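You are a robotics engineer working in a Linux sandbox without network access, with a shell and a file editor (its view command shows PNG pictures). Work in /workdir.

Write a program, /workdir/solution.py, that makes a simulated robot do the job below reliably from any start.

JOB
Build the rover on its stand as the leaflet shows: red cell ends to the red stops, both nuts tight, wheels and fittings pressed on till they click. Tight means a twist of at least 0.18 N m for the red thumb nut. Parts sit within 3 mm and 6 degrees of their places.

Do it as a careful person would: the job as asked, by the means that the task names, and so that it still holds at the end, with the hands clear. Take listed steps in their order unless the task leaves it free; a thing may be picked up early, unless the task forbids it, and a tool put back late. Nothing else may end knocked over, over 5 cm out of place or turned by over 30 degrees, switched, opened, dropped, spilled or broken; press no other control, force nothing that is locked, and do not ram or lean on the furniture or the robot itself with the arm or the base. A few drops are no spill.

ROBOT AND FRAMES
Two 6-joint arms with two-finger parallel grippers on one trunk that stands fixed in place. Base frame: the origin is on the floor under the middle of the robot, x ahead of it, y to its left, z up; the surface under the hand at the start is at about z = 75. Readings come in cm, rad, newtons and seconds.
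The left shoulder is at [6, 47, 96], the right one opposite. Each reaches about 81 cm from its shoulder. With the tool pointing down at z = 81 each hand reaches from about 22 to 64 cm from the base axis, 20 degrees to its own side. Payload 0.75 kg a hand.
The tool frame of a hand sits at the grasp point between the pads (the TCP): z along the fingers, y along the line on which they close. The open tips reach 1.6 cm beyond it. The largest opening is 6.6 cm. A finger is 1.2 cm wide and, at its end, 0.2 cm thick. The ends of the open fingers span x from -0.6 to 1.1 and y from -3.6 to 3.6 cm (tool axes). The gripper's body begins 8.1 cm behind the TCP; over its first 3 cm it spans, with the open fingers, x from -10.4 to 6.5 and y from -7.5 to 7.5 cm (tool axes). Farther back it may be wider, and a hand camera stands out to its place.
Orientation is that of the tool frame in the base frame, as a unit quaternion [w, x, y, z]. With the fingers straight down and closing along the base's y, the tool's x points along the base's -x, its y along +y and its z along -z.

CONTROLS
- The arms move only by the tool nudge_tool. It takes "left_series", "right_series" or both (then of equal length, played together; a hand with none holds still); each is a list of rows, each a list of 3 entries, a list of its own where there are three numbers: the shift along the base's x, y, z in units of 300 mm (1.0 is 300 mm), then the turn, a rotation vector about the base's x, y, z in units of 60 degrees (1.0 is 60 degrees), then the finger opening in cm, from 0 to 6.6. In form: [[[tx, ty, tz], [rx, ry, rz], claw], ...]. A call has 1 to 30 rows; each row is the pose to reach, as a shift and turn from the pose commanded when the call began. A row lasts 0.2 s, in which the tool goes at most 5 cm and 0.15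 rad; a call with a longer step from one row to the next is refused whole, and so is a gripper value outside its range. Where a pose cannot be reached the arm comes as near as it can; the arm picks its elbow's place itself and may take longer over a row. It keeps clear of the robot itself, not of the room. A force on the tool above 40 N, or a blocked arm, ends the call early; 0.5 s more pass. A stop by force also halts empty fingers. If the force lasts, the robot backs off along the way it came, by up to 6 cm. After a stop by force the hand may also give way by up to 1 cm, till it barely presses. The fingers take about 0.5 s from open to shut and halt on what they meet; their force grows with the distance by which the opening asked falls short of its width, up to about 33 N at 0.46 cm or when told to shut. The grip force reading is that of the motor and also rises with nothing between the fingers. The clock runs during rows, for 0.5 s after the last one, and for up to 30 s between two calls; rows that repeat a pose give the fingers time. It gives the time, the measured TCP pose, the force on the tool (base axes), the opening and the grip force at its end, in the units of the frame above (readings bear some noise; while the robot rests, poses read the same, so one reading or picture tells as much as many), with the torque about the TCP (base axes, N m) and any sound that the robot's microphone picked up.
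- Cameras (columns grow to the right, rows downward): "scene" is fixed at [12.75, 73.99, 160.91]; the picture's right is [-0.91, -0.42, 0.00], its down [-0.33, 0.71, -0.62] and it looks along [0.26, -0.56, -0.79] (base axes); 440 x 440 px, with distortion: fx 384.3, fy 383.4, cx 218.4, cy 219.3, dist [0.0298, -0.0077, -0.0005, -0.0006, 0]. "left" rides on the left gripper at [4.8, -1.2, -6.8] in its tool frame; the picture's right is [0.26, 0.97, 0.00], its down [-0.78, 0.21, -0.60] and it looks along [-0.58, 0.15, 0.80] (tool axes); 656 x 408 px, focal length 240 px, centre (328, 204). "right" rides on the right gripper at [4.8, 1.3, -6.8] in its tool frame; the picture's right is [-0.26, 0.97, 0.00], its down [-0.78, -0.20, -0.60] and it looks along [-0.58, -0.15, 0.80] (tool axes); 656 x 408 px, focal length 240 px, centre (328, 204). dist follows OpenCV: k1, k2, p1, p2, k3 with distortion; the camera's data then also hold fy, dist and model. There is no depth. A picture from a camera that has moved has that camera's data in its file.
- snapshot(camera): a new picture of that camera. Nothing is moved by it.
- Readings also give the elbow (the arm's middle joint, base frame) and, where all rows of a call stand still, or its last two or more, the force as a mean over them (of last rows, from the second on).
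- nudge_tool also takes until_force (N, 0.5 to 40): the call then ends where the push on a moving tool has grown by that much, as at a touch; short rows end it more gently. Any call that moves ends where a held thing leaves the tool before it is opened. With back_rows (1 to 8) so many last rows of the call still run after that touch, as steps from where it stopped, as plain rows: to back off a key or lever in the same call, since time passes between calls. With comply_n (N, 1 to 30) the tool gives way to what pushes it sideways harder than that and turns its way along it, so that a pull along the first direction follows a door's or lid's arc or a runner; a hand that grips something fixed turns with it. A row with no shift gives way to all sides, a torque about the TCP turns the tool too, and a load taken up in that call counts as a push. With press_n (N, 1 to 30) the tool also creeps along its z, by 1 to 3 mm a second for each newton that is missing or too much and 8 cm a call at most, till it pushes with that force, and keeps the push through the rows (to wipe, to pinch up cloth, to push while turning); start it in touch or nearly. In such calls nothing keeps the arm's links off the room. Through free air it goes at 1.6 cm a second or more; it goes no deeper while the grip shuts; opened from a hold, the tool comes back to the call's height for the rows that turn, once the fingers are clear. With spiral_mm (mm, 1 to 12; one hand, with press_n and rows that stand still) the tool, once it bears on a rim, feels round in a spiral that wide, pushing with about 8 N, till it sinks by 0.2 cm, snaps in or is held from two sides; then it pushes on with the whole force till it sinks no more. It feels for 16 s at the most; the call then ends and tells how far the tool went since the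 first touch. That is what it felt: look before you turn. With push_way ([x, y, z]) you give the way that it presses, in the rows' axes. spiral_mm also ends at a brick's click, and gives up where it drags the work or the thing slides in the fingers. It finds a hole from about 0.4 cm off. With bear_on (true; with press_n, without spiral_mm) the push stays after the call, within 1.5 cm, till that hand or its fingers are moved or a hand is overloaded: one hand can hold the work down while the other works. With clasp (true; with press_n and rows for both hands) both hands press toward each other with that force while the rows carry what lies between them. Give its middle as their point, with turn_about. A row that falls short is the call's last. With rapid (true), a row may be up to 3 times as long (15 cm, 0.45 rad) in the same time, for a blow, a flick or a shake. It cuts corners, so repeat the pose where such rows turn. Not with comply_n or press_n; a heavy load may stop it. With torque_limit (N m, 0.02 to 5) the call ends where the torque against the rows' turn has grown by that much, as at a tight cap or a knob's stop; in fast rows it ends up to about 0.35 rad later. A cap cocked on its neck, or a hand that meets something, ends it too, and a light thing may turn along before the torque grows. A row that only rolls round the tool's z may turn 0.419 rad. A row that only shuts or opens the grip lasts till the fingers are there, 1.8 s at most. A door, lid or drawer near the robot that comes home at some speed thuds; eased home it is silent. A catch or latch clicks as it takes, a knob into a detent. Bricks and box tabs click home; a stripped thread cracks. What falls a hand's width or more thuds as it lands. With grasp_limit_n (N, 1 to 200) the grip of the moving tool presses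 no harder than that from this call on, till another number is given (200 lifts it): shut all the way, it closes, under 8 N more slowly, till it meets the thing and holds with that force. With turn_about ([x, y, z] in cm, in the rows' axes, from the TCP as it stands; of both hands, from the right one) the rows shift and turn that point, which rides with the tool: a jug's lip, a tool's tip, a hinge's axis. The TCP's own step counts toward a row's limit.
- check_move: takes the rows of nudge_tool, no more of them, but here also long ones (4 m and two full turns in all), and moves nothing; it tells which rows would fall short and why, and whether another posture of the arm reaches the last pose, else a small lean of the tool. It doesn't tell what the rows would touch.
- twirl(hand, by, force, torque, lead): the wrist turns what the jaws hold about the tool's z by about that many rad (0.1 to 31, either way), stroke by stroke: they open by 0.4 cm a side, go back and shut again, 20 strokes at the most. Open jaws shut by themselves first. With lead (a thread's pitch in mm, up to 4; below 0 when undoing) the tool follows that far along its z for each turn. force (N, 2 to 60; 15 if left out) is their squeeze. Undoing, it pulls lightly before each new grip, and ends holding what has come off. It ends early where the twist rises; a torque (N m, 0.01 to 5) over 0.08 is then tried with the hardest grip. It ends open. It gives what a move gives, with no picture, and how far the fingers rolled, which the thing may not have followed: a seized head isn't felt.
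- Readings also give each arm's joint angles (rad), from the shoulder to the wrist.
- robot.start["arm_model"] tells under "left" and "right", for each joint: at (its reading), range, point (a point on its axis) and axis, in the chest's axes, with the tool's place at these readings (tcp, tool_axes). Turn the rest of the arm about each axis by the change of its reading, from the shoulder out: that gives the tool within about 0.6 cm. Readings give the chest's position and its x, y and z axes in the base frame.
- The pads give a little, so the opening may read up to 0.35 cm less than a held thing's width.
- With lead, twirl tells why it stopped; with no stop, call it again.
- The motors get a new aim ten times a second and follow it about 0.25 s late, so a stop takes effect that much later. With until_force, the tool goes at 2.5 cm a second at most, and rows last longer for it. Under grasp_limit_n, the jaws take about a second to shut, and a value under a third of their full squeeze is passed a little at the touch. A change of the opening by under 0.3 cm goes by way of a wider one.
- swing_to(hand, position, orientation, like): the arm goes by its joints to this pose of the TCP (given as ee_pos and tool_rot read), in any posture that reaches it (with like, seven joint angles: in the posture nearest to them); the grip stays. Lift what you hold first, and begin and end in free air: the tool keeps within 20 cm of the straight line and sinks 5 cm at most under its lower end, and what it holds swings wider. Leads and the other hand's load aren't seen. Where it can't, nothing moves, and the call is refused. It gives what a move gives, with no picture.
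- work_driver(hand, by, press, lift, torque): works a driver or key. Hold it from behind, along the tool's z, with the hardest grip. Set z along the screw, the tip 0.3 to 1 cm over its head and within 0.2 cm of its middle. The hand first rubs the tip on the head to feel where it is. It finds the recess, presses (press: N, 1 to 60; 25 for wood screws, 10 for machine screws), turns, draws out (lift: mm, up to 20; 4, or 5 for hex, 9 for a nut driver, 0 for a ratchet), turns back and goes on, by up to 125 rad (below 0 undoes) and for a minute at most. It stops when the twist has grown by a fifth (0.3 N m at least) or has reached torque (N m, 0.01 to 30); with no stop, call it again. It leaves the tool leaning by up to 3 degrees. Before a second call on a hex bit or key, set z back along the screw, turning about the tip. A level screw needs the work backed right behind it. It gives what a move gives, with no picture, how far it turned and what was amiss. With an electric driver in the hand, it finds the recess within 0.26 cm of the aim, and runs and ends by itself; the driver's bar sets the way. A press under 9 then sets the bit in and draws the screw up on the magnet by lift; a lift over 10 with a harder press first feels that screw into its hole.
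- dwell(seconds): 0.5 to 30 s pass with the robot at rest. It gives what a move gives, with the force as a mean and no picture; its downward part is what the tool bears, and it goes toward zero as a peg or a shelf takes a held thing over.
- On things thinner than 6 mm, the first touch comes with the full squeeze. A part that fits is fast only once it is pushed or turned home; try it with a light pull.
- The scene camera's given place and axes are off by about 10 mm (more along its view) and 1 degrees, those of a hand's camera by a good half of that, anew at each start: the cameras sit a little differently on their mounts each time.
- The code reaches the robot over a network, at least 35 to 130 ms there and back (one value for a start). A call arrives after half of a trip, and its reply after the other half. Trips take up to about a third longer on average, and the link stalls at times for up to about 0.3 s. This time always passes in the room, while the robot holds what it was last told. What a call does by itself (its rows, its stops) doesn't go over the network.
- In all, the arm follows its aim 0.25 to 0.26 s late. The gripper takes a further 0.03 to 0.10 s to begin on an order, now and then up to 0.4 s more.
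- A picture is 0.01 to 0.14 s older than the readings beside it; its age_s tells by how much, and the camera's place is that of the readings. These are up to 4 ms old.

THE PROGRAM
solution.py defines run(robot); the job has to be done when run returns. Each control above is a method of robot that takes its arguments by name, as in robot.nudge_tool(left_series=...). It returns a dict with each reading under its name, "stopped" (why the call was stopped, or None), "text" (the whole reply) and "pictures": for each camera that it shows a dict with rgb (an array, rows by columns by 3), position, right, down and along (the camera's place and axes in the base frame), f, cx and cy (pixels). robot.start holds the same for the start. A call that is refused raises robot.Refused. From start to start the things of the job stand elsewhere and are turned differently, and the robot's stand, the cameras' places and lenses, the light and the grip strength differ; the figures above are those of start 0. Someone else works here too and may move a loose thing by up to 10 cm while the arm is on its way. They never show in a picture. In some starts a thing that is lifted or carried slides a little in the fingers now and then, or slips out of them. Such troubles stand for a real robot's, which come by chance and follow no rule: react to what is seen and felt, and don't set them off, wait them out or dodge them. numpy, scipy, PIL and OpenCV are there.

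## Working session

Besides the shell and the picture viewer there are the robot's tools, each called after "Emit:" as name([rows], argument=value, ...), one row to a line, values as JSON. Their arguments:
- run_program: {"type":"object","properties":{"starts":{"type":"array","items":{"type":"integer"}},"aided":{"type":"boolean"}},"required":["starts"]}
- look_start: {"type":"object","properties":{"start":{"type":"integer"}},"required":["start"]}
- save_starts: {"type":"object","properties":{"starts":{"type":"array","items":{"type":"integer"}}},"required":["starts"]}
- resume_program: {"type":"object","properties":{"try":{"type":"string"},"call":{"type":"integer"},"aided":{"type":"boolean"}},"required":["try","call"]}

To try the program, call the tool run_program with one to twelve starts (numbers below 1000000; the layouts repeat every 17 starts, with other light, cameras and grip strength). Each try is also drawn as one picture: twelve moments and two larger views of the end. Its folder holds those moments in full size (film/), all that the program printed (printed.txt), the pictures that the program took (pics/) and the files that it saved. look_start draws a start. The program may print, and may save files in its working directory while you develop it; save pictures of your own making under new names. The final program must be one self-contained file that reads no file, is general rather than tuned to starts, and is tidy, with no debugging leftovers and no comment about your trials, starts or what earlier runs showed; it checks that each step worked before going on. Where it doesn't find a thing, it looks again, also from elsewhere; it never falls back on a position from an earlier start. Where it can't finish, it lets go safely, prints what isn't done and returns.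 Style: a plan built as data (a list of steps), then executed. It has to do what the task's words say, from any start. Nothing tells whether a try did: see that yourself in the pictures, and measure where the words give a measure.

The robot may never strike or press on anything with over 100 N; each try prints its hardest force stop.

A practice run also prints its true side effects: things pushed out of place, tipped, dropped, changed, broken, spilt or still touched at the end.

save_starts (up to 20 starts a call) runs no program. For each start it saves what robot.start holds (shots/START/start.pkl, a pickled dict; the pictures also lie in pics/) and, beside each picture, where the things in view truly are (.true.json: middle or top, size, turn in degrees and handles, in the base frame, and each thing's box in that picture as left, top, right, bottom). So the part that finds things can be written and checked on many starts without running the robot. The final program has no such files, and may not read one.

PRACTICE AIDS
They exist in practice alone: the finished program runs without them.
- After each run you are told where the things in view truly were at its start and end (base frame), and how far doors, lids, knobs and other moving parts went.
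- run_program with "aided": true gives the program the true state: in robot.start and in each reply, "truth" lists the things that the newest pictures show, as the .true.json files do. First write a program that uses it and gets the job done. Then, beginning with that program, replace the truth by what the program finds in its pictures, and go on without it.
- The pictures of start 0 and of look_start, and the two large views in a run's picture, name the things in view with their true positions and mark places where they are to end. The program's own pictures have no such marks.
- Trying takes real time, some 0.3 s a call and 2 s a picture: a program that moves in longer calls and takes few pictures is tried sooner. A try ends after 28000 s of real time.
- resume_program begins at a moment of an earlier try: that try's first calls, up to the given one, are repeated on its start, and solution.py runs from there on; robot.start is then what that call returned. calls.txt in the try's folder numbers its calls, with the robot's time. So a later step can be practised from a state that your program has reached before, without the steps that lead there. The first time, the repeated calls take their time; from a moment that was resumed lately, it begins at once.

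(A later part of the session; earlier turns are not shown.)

```bash
cd /workdir; awk -F'[][ ]' '$2>=830 && $2<=905' runs/038_start108/log.txt | cut -c1-220 | head -120
```

```text
[830 1391s]   bore [ 0.13  0.03 -0.09] [-0.   0.  -0.1] F [-3.9  1.4  1.2] gap 4.39
[831 1391s]   see deck True q0.85 sh0.30 n205 d [ 0.01 -0.01 -0.01] [-0.1 -0.1  0.1]
[831 1391s]   see sensor True q1.28 sh1.00 n156 d [0.02 0.03 0.01] [-0.6  0.3 -0.5]
[831 1391s]   misfit 0.08 0.12 0.8 off seat [-0.02 -0.1   0.08] [-0.6 -0.5  0.2]
[832 1392s]   bore [-0.06  0.1  -0.19] [ 0.3  0.2 -0.4] F [-1.7  1.8  2.2] gap 4.39
[833 1393s]   bore [-0.07  0.09 -0.29] [ 0.2  0.5 -0. ] F [-2.6  0.9  1.7] gap 4.39
[834 1395s]    ! nudge_tool None ['heard: snap']
[834 1395s]   bore [-0.06  0.1  -0.31] [0.2 0.4 0.1] F [-3.4  1.9  3. ] gap 4.39
[835 1396s]   bore [-0.02  0.02 -0.39] [ 0.5 -0.   0.1] F [-1.8  2.3  7.3] gap 4.39
[836 1398s]   jaws left (5.4,) gap 5.42
[836 1398s] press_home True
[836 1398s] enter True
[837 1399s]   jaws left (5.4,) gap 5.42
[839 1400s]   see deck True q1.01 sh0.76 n446 d [-0.02 -0.04  0.09] [ 0.5  0.3 -0. ]
[839 1400s]   see sensor True q1.32 sh1.00 n104 d [-0.07 -0.05 -0.04] [ 0.4 -1.2  0.1]
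[839 1400s]   misfit -0.04 0.11 0.9 off seat [ 0.09  0.07 -0.04] [ 0.4  0.7 -0.1]
[839 1400s] SEATED sensor True off seat [ 0.09  0.07 -0.04] [ 0.4  0.7 -0.1]
[839 1400s] STATE fit the board rss 242 MB
[839 1400s] route board [ 69.89 -22.85  76.34] right grip 8 lean 30 relay [30.   8.  75.2]
[841 1412s]   see board False q0.23 sh1.00 n224 d [0. 0. 0.] [0. 0. 0.]
[841 1412s] relocate board False [ 69.89 -22.85  76.34]
[841 1412s]   see board None q0.23 sh1.00 n224 d [0. 0. 0.] [0. 0. 0.]
[843 1414s]   see board False q0.31 sh1.00 n179 d [0. 0. 0.] [0. 0. 0.]
[845 1418s]   see board True q0.88 sh1.00 n152 d [0.1  0.18 0.09] [-0.6 -0.  -0.3]
[845 1418s] recovered board [ 69.79 -22.86  76.31] z [ 0.01 -0.    1.  ]
[845 1418s] route board [ 69.79 -22.86  76.31] right grip 8 lean 30 relay [30.   8.  75.2]
[847 1429s]   see board False q0.23 sh1.00 n223 d [0. 0. 0.] [0. 0. 0.]
[847 1429s] relocate board False [ 69.79 -22.86  76.31]
[847 1429s]   see board None q0.23 sh1.00 n223 d [0. 0. 0.] [0. 0. 0.]
[849 1431s]   see board False q0.26 sh1.00 n179 d [0. 0. 0.] [0. 0. 0.]
[851 1435s]   see board True q0.88 sh1.00 n153 d [0.04 0.08 0.07] [-0.3  0.2 -0.1]
[851 1435s] recovered board [ 69.77 -22.85  76.29] z [ 0.01 -0.    1.  ]
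[851 1435s] route board [ 69.77 -22.85  76.29] right grip 8 lean 29 relay [30.   8.  75.2]
[853 1446s]   see board False q0.22 sh1.00 n235 d [0. 0. 0.] [0. 0. 0.]
[853 1446s] relocate board False [ 69.77 -22.85  76.29]
[853 1446s]   see board None q0.22 sh1.00 n235 d [0. 0. 0.] [0. 0. 0.]
[855 1448s]   see board False q0.29 sh1.00 n178 d [0. 0. 0.] [0. 0. 0.]
[857 1452s]   see board True q0.79 sh1.00 n153 d [0.02 0.03 0.06] [-0.  -0.1 -0. ]
[857 1452s] recovered board [ 69.78 -22.85  76.26] z [ 0.01 -0.    1.  ]
[857 1452s] route board [ 69.78 -22.85  76.26] right grip 8 lean 29 relay [30.   8.  75.2]
[859 1462s]   see board False q0.20 sh1.00 n231 d [0. 0. 0.] [0. 0. 0.]
[859 1462s] relocate board False [ 69.78 -22.85  76.26]
[859 1462s]   see board None q0.20 sh1.00 n231 d [0. 0. 0.] [0. 0. 0.]
[861 1465s]   see board False q0.29 sh1.00 n178 d [0. 0. 0.] [0. 0. 0.]
[863 1468s]   see board True q0.87 sh1.00 n154 d [0.03 0.05 0.06] [-0.1  0.1 -0. ]
[863 1468s] recovered board [ 69.78 -22.84  76.24] z [ 0.01 -0.    1.  ]
[863 1468s] route board [ 69.78 -22.84  76.24] right grip 8 lean 29 relay [30.   8.  75.2]
[865 1479s]   see board False q0.20 sh1.00 n232 d [0. 0. 0.] [0. 0. 0.]
[865 1479s] relocate board False [ 69.78 -22.84  76.24]
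[865 1479s]   see board None q0.20 sh1.00 n232 d [0. 0. 0.] [0. 0. 0.]
[867 1481s]   see board False q0.29 sh1.00 n175 d [0. 0. 0.] [0. 0. 0.]
[869 1485s]   see board True q0.86 sh1.00 n151 d [0.01 0.04 0.06] [-0.1  0.  -0. ]
[869 1485s] recovered board [ 69.79 -22.83  76.22] z [ 0.01 -0.    1.  ]
[869 1485s] route board [ 69.79 -22.83  76.22] right grip 8 lean 30 relay [30.   8.  75.2]
[871 1495s]   see board False q0.23 sh1.00 n232 d [0. 0. 0.] [0. 0. 0.]
[871 1495s] relocate board False [ 69.79 -22.83  76.22]
[871 1495s]   see board None q0.23 sh1.00 n232 d [0. 0. 0.] [0. 0. 0.]
[873 1498s]   see board False q0.28 sh1.00 n176 d [0. 0. 0.] [0. 0. 0.]
[875 1502s]   see board True q0.90 sh1.00 n153 d [0.01 0.06 0.06] [-0.1 -0.  -0. ]
[875 1502s] recovered board [ 69.79 -22.82  76.2 ] z [ 0.01 -0.    1.  ]
[875 1502s] route board [ 69.79 -22.82  76.2 ] right grip 8 lean 30 relay [30.   8.  75.2]
[877 1512s]   see board False q0.22 sh1.00 n228 d [0. 0. 0.] [0. 0. 0.]
[877 1512s] relocate board False [ 69.79 -22.82  76.2 ]
[877 1512s]   see board None q0.22 sh1.00 n228 d [0. 0. 0.] [0. 0. 0.]
[879 1515s]   see board False q0.28 sh1.00 n177 d [0. 0. 0.] [0. 0. 0.]
[881 1519s]   see board True q0.88 sh1.00 n152 d [0.   0.01 0.04] [ 0.  0. -0.]
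[881 1519s] recovered board [ 69.8  -22.81  76.19] z [ 0.01 -0.    1.  ]
[881 1519s] route board [ 69.8  -22.81  76.19] right grip 8 lean 30 relay [30.   8.  75.2]
[883 1530s]   see board False q0.22 sh1.00 n239 d [0. 0. 0.] [0. 0. 0.]
[883 1530s] relocate board False [ 69.8  -22.81  76.19]
[883 1530s]   see board None q0.22 sh1.00 n239 d [0. 0. 0.] [0. 0. 0.]
[885 1532s]   see board False q0.27 sh1.00 n177 d [0. 0. 0.] [0. 0. 0.]
[887 1536s]   see board True q0.90 sh1.00 n153 d [0.   0.03 0.04] [-0.1  0.  -0. ]
[887 1536s] recovered board [ 69.81 -22.8   76.18] z [ 0.01 -0.    1.  ]
[887 1536s] route board [ 69.81 -22.8   76.18] right grip 8 lean 30 relay [30.   8.  75.2]
[889 1546s]   see board False q0.23 sh1.00 n232 d [0. 0. 0.] [0. 0. 0.]
[889 1546s] relocate board False [ 69.81 -22.8   76.18]
[889 1546s]   see board None q0.23 sh1.00 n232 d [0. 0. 0.] [0. 0. 0.]
[891 1549s]   see board False q0.28 sh1.00 n176 d [0. 0. 0.] [0. 0. 0.]
[893 1552s]   see board True q0.86 sh1.00 n157 d [0.   0.02 0.03] [-0. -0. -0.]
[893 1552s] recovered board [ 69.81 -22.8   76.17] z [ 0.01 -0.    1.  ]
[893 1552s] route board [ 69.81 -22.8   76.17] right grip 8 lean 30 relay [30.   8.  75.2]
[895 1562s]   see board False q0.23 sh1.00 n237 d [0. 0. 0.] [0. 0. 0.]
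[895 1562s] relocate board False [ 69.81 -22.8   76.17]
[895 1562s]   see board None q0.23 sh1.00 n237 d [0. 0. 0.] [0. 0. 0.]
[897 1565s]   see board False q0.26 sh1.00 n177 d [0. 0. 0.] [0. 0. 0.]
[899 1568s]   see board True q0.84 sh1.00 n154 d [0.02 0.04 0.03] [-0.1  0.  -0. ]
[899 1568s] recovered board [ 69.81 -22.79  76.16] z [ 0.01 -0.    1.  ]
[899 1568s] TROUBLE fit the board the board couldn't be taken fetch < bring < mount
[901 1570s]   jaws left (5.42,) gap 5.42
[905 1578s]   see deck True q0.86 sh1.00 n509 d [-0.07 -0.05  0.02] [ 0.1 -0.1 -0.1]
[905 1578s] route board [ 69.81 -22.79  76.16] right grip 26 lean 30 relay [30.   8.  75.2]
```

```bash
cd /workdir; awk -F'[][ ]' '$2>=310 && $2<=415' runs/038_start103/log.txt | cut -c1-200 | grep -v "see \(motor\|cell\|chassis\|stand\)" | head -150
```

```text
[310 429s]   jaws left (2.8,) gap 2.8
[312 430s]   misfit -0.06 0.04 1.6 off seat [-0.03  0.03 -0.06] [ 1.5  0.  -0.4]
[312 430s] SEATED rear cell True off seat [-0.03  0.03 -0.06] [ 1.5  0.  -0.4]
[312 430s] STATE make room round the chassis rss 203 MB
[312 430s]   rehearse bumper g6.9 h0.0
[312 430s] STATE fit the bumper rss 203 MB
[312 430s] route bumper [ 64.37 -22.88  76.9 ] right grip 28 lean 20 relay the other hand
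[314 445s]   see bumper None q0.61 sh1.00 n102 d [0. 0. 0.] [0. 0. 0.]
[314 445s]   see wheel False q0.23 sh1.00 n153 d [0. 0. 0.] [0. 0. 0.]
[314 445s] relocate bumper False [ 64.37 -22.88  76.9 ]
[314 445s]   see bumper True q0.61 sh1.00 n102 d [-0.02  0.21  0.46] [ 6.  -0.7 -1.8]
[316 448s]   see bumper False q0.22 sh1.00 n121 d [0. 0. 0.] [0. 0. 0.]
[316 448s]   see wheel False q0.22 sh0.52 n140 d [0. 0. 0.] [0. 0. 0.]
[316 448s] relocate bumper False [ 64.53 -22.81  76.51]
[316 448s]   see bumper None q0.22 sh1.00 n121 d [0. 0. 0.] [0. 0. 0.]
[318 451s]   see bumper None q0.69 sh1.00 n97 d [0. 0. 0.] [0. 0. 0.]
[318 451s]   see wheel True q1.18 sh1.00 n91 d [-0.53 -0.12 -0.09] [ 0.2 -0.6  0.2]
[318 451s]   see wheel True q1.18 sh1.00 n88 d [ 0.09  0.03 -0.01] [-0.1  0.4 -0.4]
[318 451s]   weigh 1 bumper 0.54 [ 57.1  -14.23  78.84] x [-0.   -0.93 -0.36] z [ 0.1   0.36 -0.93]
[318 451s]   weigh 1 bumper 0.51 [ 57.84 -13.13  78.31] x [ 0.17  0.39 -0.91] z [-0.    0.92  0.39]
[318 451s]   weigh 1 bumper 0.48 [ 60.25 -12.96  74.83] x [ 0.23  0.22 -0.95] z [-0.04 -0.97 -0.24]
[318 451s]   weigh 1 bumper 0.47 [ 65.77 -32.84  75.28] x [ 0.47 -0.11 -0.88] z [ 0.88 -0.    0.47]
[320 457s]   see bumper True q0.79 sh1.00 n122 d [-0.33  0.04  0.05] [-0.1 -4.8 -0.1]
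[320 457s] recovered bumper [ 64.55 -22.75  76.51] z [ 0.01 -0.02 -1.  ]
[320 457s] route bumper [ 64.55 -22.75  76.51] right grip 28 lean 21 relay the other hand
[322 465s]   see bumper None q0.56 sh1.00 n98 d [0. 0. 0.] [0. 0. 0.]
[322 465s]   see wheel False q0.21 sh0.98 n143 d [0. 0. 0.] [0. 0. 0.]
[322 465s]   see wheel None q0.40 sh0.15 n38 d [0. 0. 0.] [0. 0. 0.]
[322 465s] relocate bumper False [ 64.55 -22.75  76.51]
[322 465s]   see bumper True q0.56 sh1.00 n98 d [0.09 0.1  0.29] [-0.   0.5 -0.1]
[324 468s]   see bumper None q0.47 sh1.00 n110 d [0. 0. 0.] [0. 0. 0.]
[324 468s]   see wheel False q0.18 sh0.55 n157 d [0. 0. 0.] [0. 0. 0.]
[324 468s] relocate bumper False [ 64.62 -22.7   76.33]
[324 468s]   see bumper True q0.47 sh1.00 n110 d [-0.04 -0.    0.07] [ 0.1 -0.1 -0. ]
[326 472s]   settled [ 0.06 -0.03  0.01] [-0.1 -0.3  0.1] F [-2.5 -1.9  0.1]
[327 473s]   settled [-0.08  0.11 -0.  ] [-0.1 -0.2 -0. ] F [-4.9 -2.5  1.7]
[328 474s]   jaws right (0,) gap 0.23
[329 475s]   jaws right (3.4299999999999997,) gap 3.48
[330 476s] TROUBLE fit the bumper the fingers don't close on the bumper alone take < fetch < bring < mount
[332 478s]   jaws left (2.8,) gap 2.8
[335 480s]   jaws right (3.48,) gap 3.48
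[338 484s]   see wheel True q1.22 sh1.00 n84 d [-0.39 -0.16 -0.03] [ 0.3 -0.5  0.2]
[338 484s]   see wheel True q1.29 sh1.00 n85 d [ 0.08  0.03 -0.  ] [ 0.1  0.1 -0.3]
[338 484s]   weigh 1 bumper 0.76 [ 54.94 -13.36  78.81] x [-0.01  0.38 -0.93] z [0.   0.93 0.38]
[338 484s]   weigh 1 bumper 0.48 [ 57.68 -13.97  78.11] x [ 0.01 -0.94 -0.33] z [-0.14  0.33 -0.93]
[338 484s]   weigh 1 bumper 0.45 [ 54.75 -15.26  79.98] x [-0.33  0.34 -0.88] z [ 0.   -0.93 -0.36]
[340 490s]   see wheel True q1.11 sh1.00 n65 d [-0.32 -0.17 -0.15] [ 0.4 -0.2 -0.2]
[340 490s]   see wheel True q1.10 sh0.98 n49 d [0.03 0.06 0.12] [-0.1  0.4 -0.3]
[340 490s]   weigh 2 bumper 0.76 [ 55.19 -14.14  78.46] x [-0.16  0.08 -0.98] z [-0.06  0.99  0.09]
[340 490s]   weigh 2 bumper 0.61 [ 57.51 -14.08  77.5 ] x [ 0.04 -0.95 -0.32] z [-0.19  0.31 -0.93]
[340 490s]   weigh 2 bumper 0.50 [ 54.86 -15.65  79.75] x [-0.27  0.49 -0.83] z [-0.   -0.86 -0.5 ]
[340 490s]   weigh 2 bumper 0.71 [ 60.48 -23.93  76.83] x [0.02 1.   0.04] z [-0.03  0.04 -1.  ]
[340 490s]   weigh 2 bumper 0.68 [ 64.68 -23.81  75.82] x [0.05 1.   0.04] z [ 0.15  0.04 -0.99]
[340 490s]   weigh 2 bumper 0.60 [ 64.24 -21.82  76.01] x [-0.02 -0.94 -0.35] z [-0.    0.35 -0.94]
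[340 490s]   weigh 2 bumper 0.48 [ 64.01 -24.76  76.77] x [ 0.28 -0.03 -0.96] z [-0.08 -1.    0.01]
[340 490s]   weigh 2 bumper 0.73 [ 58.67 -12.17  74.9 ] x [ 0.33 -0.12 -0.94] z [ 0.21  0.98 -0.05]
[340 490s]   weigh 2 bumper 0.70 [ 55.41 -13.94  78.13] x [-0.24  0.06 -0.97] z [-0.11  0.99  0.09]
[340 490s]   weigh 2 bumper 0.58 [ 60.91 -21.9   76.64] x [-0.01 -0.94 -0.33] z [ 0.06  0.33 -0.94]
[342 497s]   see wheel True q1.00 sh1.00 n46 d [-0.3  -0.07 -0.1 ] [-0.  -0.4  0.1]
[342 497s]   see wheel True q1.00 sh1.00 n55 d [-0.06 -0.05  0.05] [-0.2  0.   0.1]
[342 497s]   weigh 3 bumper 0.48 [ 55.21 -14.    77.49] x [-0.1   0.08 -0.99] z [-0.13  0.99  0.09]
[342 497s]   weigh 3 bumper 0.67 [ 57.64 -12.18  74.81] x [ 0.3  -0.19 -0.93] z [-0.04  0.98 -0.22]
[342 497s]   weigh 3 bumper 0.48 [ 59.68 -23.2   76.15] x [ 0.02  0.99 -0.13] z [-0.02 -0.13 -0.99]
[342 497s]   weigh 3 bumper 0.57 [ 53.13 -23.57  74.5 ] x [ 0.09  0.14 -0.99] z [ 0.08 -0.99 -0.14]
[342 497s]   weigh 3 bumper 0.47 [ 73.97 -27.34  74.29] x [ 0.56 -0.04  0.83] z [ 0.82  0.15 -0.55]
[342 497s]   weigh 3 bumper 0.53 [ 60.6 -22.4  76.5] x [-0.02 -0.99  0.12] z [-0.01 -0.12 -0.99]
[342 497s]   weigh 3 bumper 0.57 [ 53.1  -22.54  74.35] x [ 0.01  0.09 -1.  ] z [-0.    1.    0.09]
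[344 503s]   see wheel True q1.22 sh1.00 n46 d [-0.07  0.05  0.01] [-0.  -0.2 -0.1]
[344 503s]   see wheel True q1.11 sh1.00 n62 d [ 0.01 -0.06  0.03] [0.2 0.2 0.1]
[344 503s]   weigh 4 bumper 0.60 [ 57.77 -12.35  76.07] x [ 0.32 -0.03 -0.95] z [ 0.03  1.   -0.03]
[344 503s]   weigh 4 bumper 0.49 [ 52.96 -23.87  73.75] x [-0.04 -0.09 -1.  ] z [-0.02 -1.    0.09]
[344 503s]   weigh 4 bumper 0.53 [ 57.25 -12.97  77.84] x [ 0.01 -0.99 -0.17] z [-0.02  0.17 -0.99]
[346 508s]   see wheel True q1.08 sh1.00 n86 d [-0.21 -0.19 -0.06] [ 0.4 -0.1 -0. ]
[346 508s]   see wheel True q1.17 sh1.00 n70 d [0.01 0.   0.09] [ 0.1  0.1 -0.2]
[346 508s]   weigh 5 bumper 0.57 [ 57.8  -12.35  76.8 ] x [ 0.31  0.07 -0.95] z [0.01 1.   0.08]
[346 508s]   weigh 5 bumper 0.47 [ 56.99 -13.    77.01] x [ 0.   -0.94 -0.34] z [ 0.02  0.34 -0.94]
[346 508s]   weigh 5 bumper 0.60 [ 55.56 -13.4   79.13] x [ 0.05 -0.91 -0.41] z [ 0.19  0.41 -0.89]
[346 508s]   weigh 5 bumper 0.59 [ 57.43 -12.81  76.07] x [ 0.02 -0.95 -0.31] z [ 0.14  0.31 -0.94]
[346 508s]   weigh 5 bumper 0.54 [ 54.9  -12.7   78.57] x [-0.22  0.09 -0.97] z [-0.03  0.99  0.1 ]
[346 508s]   weigh 5 bumper 0.53 [ 57.65 -12.43  77.32] x [ 0.32  0.23 -0.92] z [-0.01  0.97  0.24]
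[346 508s]   weigh 5 bumper 0.48 [ 58.6  -12.13  76.02] x [ 0.06  0.23 -0.97] z [-0.01  0.97  0.23]
[348 514s]   see wheel True q1.05 sh1.00 n69 d [-0.38 -0.11 -0.1 ] [ 0.4 -0.7  0. ]
[348 514s]   see wheel True q1.06 sh1.00 n64 d [ 0.   -0.02  0.05] [0.  0.2 0.1]
[348 514s]   weigh 6 bumper 0.53 [ 55.37 -13.84  79.5 ] x [ 0.02 -0.95 -0.31] z [ 0.26  0.31 -0.92]
[348 514s]   weigh 6 bumper 0.63 [ 57.1  -12.87  75.42] x [-0.   -0.98 -0.22] z [ 0.12  0.22 -0.97]
[348 514s]   weigh 6 bumper 0.47 [ 57.14 -12.61  76.93] x [ 0.11  0.11 -0.99] z [0.02 0.99 0.11]
[348 514s]   weigh 6 bumper 0.46 [ 66.28 -31.32  78.45] x [ 0.92 -0.38  0.1 ] z [-0.   -0.27 -0.96]
[348 514s]   weigh 6 bumper 0.45 [ 66.54 -32.77  77.88] x [ 0.22 -0.53 -0.82] z [ 0.83 -0.34  0.45]
[350 520s]   see wheel True q1.23 sh1.00 n130 d [-0.27 -0.02 -0.05] [-0.  -0.3  0.2]
[350 520s]   see wheel True q1.07 sh0.26 n28 d [ 0.03  0.   -0.04] [-0.1 -0.1 -0.1]
[352 523s]   see wheel True q1.23 sh1.00 n118 d [-0.09 -0.08  0.02] [ 0.1 -0.2 -0. ]
[352 523s]   see wheel True q1.18 sh0.88 n90 d [ 0.05  0.01 -0.07] [-0.2 -0.  -0.2]
[354 528s]   see deck True q1.26 sh0.10 n56 d [-0.    0.    0.02] [-0.1 -0.   0. ]
[354 528s] TROUBLE fit the bumper the bumper isn't where it was recover < fetch < bring < mount
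[358 534s] TROUBLE fit the bumper no grip takes the bumper to its place route < fetch < bring < mount
[362 538s]   see deck True q1.24 sh0.10 n58 d [-0.02  0.01  0.05] [-0.1 -0.1  0. ]
[362 538s]   weigh 1 bumper 0.60 [75.31 43.91 77.29] x [ 0.15  0.23 -0.96] z [ 0.99 -0.05  0.14]
[362 538s]   weigh 1 bumper 0.48 [73.88 33.61 76.31] x [-0.08  0.01 -1.  ] z [ 0.98 -0.17 -0.08]
[362 538s]   weigh 1 bumper 0.51 [63.95 52.42 78.69] x [ 0.14 -0.07 -0.99] z [ 0.99 -0.03  0.14]
[364 544s]   see deck True q0.87 sh0.64 n286 d [ 0.01  0.03 -0.1 ] [-0.2 -0.1  0.1]
[364 544s]   weigh 2 bumper 0.55 [75.36 44.71 77.23] x [ 0.28  0.39 -0.88] z [0.95 0.01 0.31]
[364 544s]   weigh 2 bumper 0.46 [64.38 52.52 78.13] x [-0.16 -0.01 -0.99] z [ 0.99 -0.01 -0.16]
[364 544s]   weigh 2 bumper 0.61 [74.44 34.49 76.26] x [ 0.24  0.03 -0.97] z [ 0.96 -0.13  0.23]
[364 544s]   weigh 2 bumper 0.59 [63.12 53.2  77.11] x [ 0.13  0.22 -0.97] z [-0.99  0.02 -0.13]
[364 544s]   weigh 2 bumper 0.49 [59.28 40.2  78.77] x [-0.01  0.48  0.88] z [-0.11  0.87 -0.48]
[366 555s]   see deck True q1.10 sh0.24 n159 d [-0.02  0.01  0.04] [-0.1 -0.   0. ]
[366 555s]   weigh 3 bumper 0.61 [73.72 34.07 76.8 ] x [ 0.39  0.08 -0.92] z [ 0.92 -0.16  0.37]
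[366 555s]   weigh 3 bumper 0.54 [62.76 53.36 77.4 ] x [ 0.22  0.19 -0.96] z [-0.98  0.01 -0.22]
[366 555s]   weigh 3 bumper 0.51 [75.85 45.13 76.79] x [ 0.29  0.41 -0.86] z [ 0.95 -0.04  0.3 ]
[366 555s]   weigh 3 bumper 0.48 [63.83 52.68 78.24] x [ 0.25 -0.01 -0.97] z [ 0.97 -0.02  0.25]
[366 555s]   weigh 3 bumper 0.64 [75.44 43.91 77.2 ] x [ 0.14  0.19 -0.97] z [ 0.99 -0.07  0.13]
[366 555s]   weigh 3 bumper 0.50 [72.85 26.97 76.99] x [ 0.18  0.21 -0.96] z [ 0.98 -0.06  0.17]
[366 555s]   weigh 3 bumper 0.53 [70.49 30.17 81.8 ] x [ 0.17 -0.18 -0.97] z [ 0.96 -0.21  0.21]
[366 555s]   weigh 3 bumper 0.65 [76.05 36.03 74.05] x [ 0.17 -0.22 -0.96] z [ 0.95 -0.21  0.22]
[368 560s]   weigh 4 bumper 0.48 [75.77 36.99 75.18] x [ 0.16 -0.2  -0.97] z [ 0.95 -0.24  0.21]
[368 560s]   weigh 4 bumper 0.62 [75.9 44.  76.4] x [ 0.24  0.19 -0.95] z [ 0.97 -0.04  0.24]
[368 560s]   weigh 4 bumper 0.62 [74.55 33.08 75.9 ] x [ 0.25  0.05 -0.97] z [ 0.96 -0.11  0.24]
[368 560s]   weigh 4 bumper 0.62 [75.12 33.91 75.36] x [ 0.23  0.06 -0.97] z [ 0.97 -0.11  0.22]
[368 560s]   weigh 4 bumper 0.56 [73.3  30.46 76.93] x [ 0.27  0.01 -0.96] z [ 0.96 -0.13  0.26]
[368 560s]   weigh 4 bumper 0.51 [69.94 27.81 80.55] x [ 0.3  -0.33 -0.89] z [ 0.89 -0.22  0.39]
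[368 560s]   weigh 4 bumper 0.57 [75.3  36.27 75.61] x [ 0.21 -0.04 -0.98] z [ 0.96 -0.15  0.22]
[370 566s]   see wheel True q1.24 sh1.00 n108 d [-0.02 -0.01 -0.01] [ 0. -0. -0.]
[370 566s]   see wheel True q0.99 sh0.19 n21 d [ 0.01  0.   -0.02] [-0. -0. -0.]
[370 566s]   see wheel True q1.14 sh0.95 n101 d [ 0.03  0.01 -0.03] [-0.1  0.  -0.1]
[374 572s]   see wheel True q1.29 sh0.96 n123 d [-0.17 -0.02 -0.04] [-0.  -0.3  0.1]
[376 575s] TROUBLE fit the bumper the bumper isn't where it was recover < fetch < bring < mount
[380 580s] TROUBLE fit the bumper no grip takes the bumper to its place route < fetch < bring < mount
[384 584s]   weigh 1 bumper 0.57 [75.54 43.76 76.91] x [ 0.15  0.23 -0.96] z [ 0.99 -0.06  0.14]
[384 584s]   weigh 1 bumper 0.50 [74.19 33.74 75.83] x [-0.09 -0.04 -0.99] z [ 0.98 -0.19 -0.08]
[384 584s]   weigh 1 bumper 0.46 [64.11 52.09 78.84] x [ 0.28 -0.2  -0.94] z [0.96 0.01 0.28]
[384 584s]   weigh 1 bumper 0.46 [72.17 30.57 79.08] x [ 0.14 -0.18 -0.97] z [ 0.96 -0.21  0.17]
[386 590s]   weigh 2 bumper 0.56 [76.04 42.36 75.77] x [ 0.22  0.17 -0.96] z [ 0.98 -0.06  0.21]
[386 590s]   weigh 2 bumper 0.50 [74.71 33.97 75.72] x [ 0.13 -0.08 -0.99] z [ 0.97 -0.18  0.14]
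[386 590s]   weigh 2 bumper 0.63 [75.66 51.38 78.33] x [ 0.24 -0.08 -0.97] z [ 0.95 -0.17  0.25]
[386 590s]   weigh 2 bumper 0.49 [75.3  34.78 75.11] x [ 0.09 -0.28 -0.95] z [ 0.94 -0.29  0.17]
[388 597s]   see deck True q1.35 sh0.16 n84 d [ 0.04 -0.02 -0.01] [ 0. -0. -0.]
[388 597s]   weigh 3 bumper 0.61 [75.51 50.33 78.48] x [ 0.4  -0.04 -0.92] z [ 0.91 -0.15  0.4 ]
[388 597s]   weigh 3 bumper 0.48 [76.28 42.42 75.29] x [ 0.13  0.19 -0.97] z [ 0.99 -0.08  0.12]
[388 597s]   weigh 3 bumper 0.57 [73.73 34.9  76.9 ] x [ 0.25 -0.13 -0.96] z [ 0.94 -0.18  0.27]
[388 597s]   weigh 3 bumper 0.56 [74.99 40.21 76.95] x [ 0.15  0.05 -0.99] z [ 0.98 -0.13  0.14]
[388 597s]   weigh 3 bumper 0.58 [64.31 53.63 76.48] x [ 0.19  0.13 -0.97] z [-0.98  0.02 -0.19]
[388 597s]   weigh 3 bumper 0.52 [75.04 36.6  75.82] x [ 0.15  0.13 -0.98] z [ 0.99 -0.1   0.13]
[390 601s]   weigh 4 bumper 0.52 [74.73 50.21 78.9 ] x [ 0.41 -0.22 -0.89] z [ 0.88 -0.17  0.45]
[390 601s]   weigh 4 bumper 0.49 [73.98 36.04 77.28] x [ 0.21  0.01 -0.98] z [ 0.97 -0.13  0.21]
[390 601s]   weigh 4 bumper 0.57 [76.65 49.97 76.68] x [ 0.2   0.03 -0.98] z [ 0.97 -0.13  0.19]
[390 601s]   weigh 4 bumper 0.51 [75.55 37.27 75.33] x [ 0.13 -0.26 -0.96] z [ 0.95 -0.26  0.19]
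[390 601s]   weigh 4 bumper 0.57 [75.7  47.01 76.85] x [ 0.04  0.05 -1.  ] z [ 0.99 -0.12  0.04]
[392 605s]   see wheel True q1.27 sh1.00 n106 d [-0.1  -0.03 -0.01] [ 0.  -0.1  0.1]
[392 605s]   see wheel True q1.13 sh0.23 n22 d [ 0.03  0.01 -0.04] [-0.  -0.1 -0.1]
[392 605s]   see wheel True q1.10 sh0.95 n99 d [ 0.02  0.01 -0.03] [-0.  -0.2 -0.1]
```

```bash
cd /workdir; cat dev/show.py; timeout 60 python dev/show.py 038_start108 841 843 845 841. 843. 845.; cp v.png v108.png; awk -F'[][ ]' '$2<=45' runs/038_start103/log.txt | grep -i "bumper\|STATE" | cut -c1-260 | head -40
```

```text
# show.py run call [call...] : the pictures of those calls with the fits made in them
exec(open('/workdir/dev/tools.py').read())
def stream(p):
    with open(p,'rb') as f:
        while True:
            try: yield pickle.load(f)
            except EOFError: return
def getview(run,c,V={}):
    if run not in V: V[run]={v[0]:v for v in stream(f'/workdir/runs/{run}/views.pkl')}
    c=min(V[run],key=lambda k:abs(k-c)); _,side,png,cam,tool,gap=V[run][c]
    v=View(dict(rgb=cv2.imdecode(png,1),f=240.2,cx=328,cy=204),cam); v.blockers=placed(fingers(gap)+knuckles(gap),tool); v.tool=tool; v.call=c; v.gap=gap
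    return v
KINDS={k.name:k for k in list(globals().values())+[hand_kind(0.7)] if isinstance(k,Kind)}
if __name__=='__main__':
    run=sys.argv[1]; F=pickle.load(open(f'/workdir/runs/{run}/fits.pkl','rb')); ims=[]
    for a in sys.argv[2:]:
        raw=a[-1]=='.'; a=a.strip('.'); c,_,only=a.partition(':'); v=getview(run,int(c))
        last={f[1]+str(np.round(f[3][:3,3]/2)):f for f in F if f[0]==v.call}
        S=[s for f in last.values() if only in f[1] for s in placed(KINDS[f[1]].solids,v.camera@f[3])]
        O=[s for f in last.values() if only not in f[1] for s in placed(KINDS[f[1]].solids,v.camera@f[3])]
        ims.append(draw(v,S or [box((0,1),(0,1),(0,1),'red')],O,scale=520 if only else 0.8,crop=None if only else [0,0,656,408],text=str(v.call),raw=raw))
    montage(ims,2 if len(ims)<5 else 3)
[0 0s] STATE find the kit rss 98 MB
[28 74s] things deck 3.1 [53.7 56.1 77.9]; board 4.3 [39.1 30.4 76.2]; nut 2.9 [53.  43.2 76. ]; chassis 1.7 [53.  69.9 77.6]; stand 2.3 [55.3 25.8 76.8]; wheel 5.0 [60.4 10.8 78.4]; nut 2.9 [48.5 37.4 75.9]; motor 3.3 [48.1  0.  76.6]; motor 3.6 [48.   9.3 76
[28 74s] STATE make room round the stand rss 201 MB
[28 74s]   rehearse bumper g6.0 h0.0; sensor g5.6 h0.1
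[28 74s]   rehearse bumper g6.9 h0.0
[28 74s]   rehearse bumper g6.9 h0.0
[30 106s] STATE fit the chassis rss 201 MB
```

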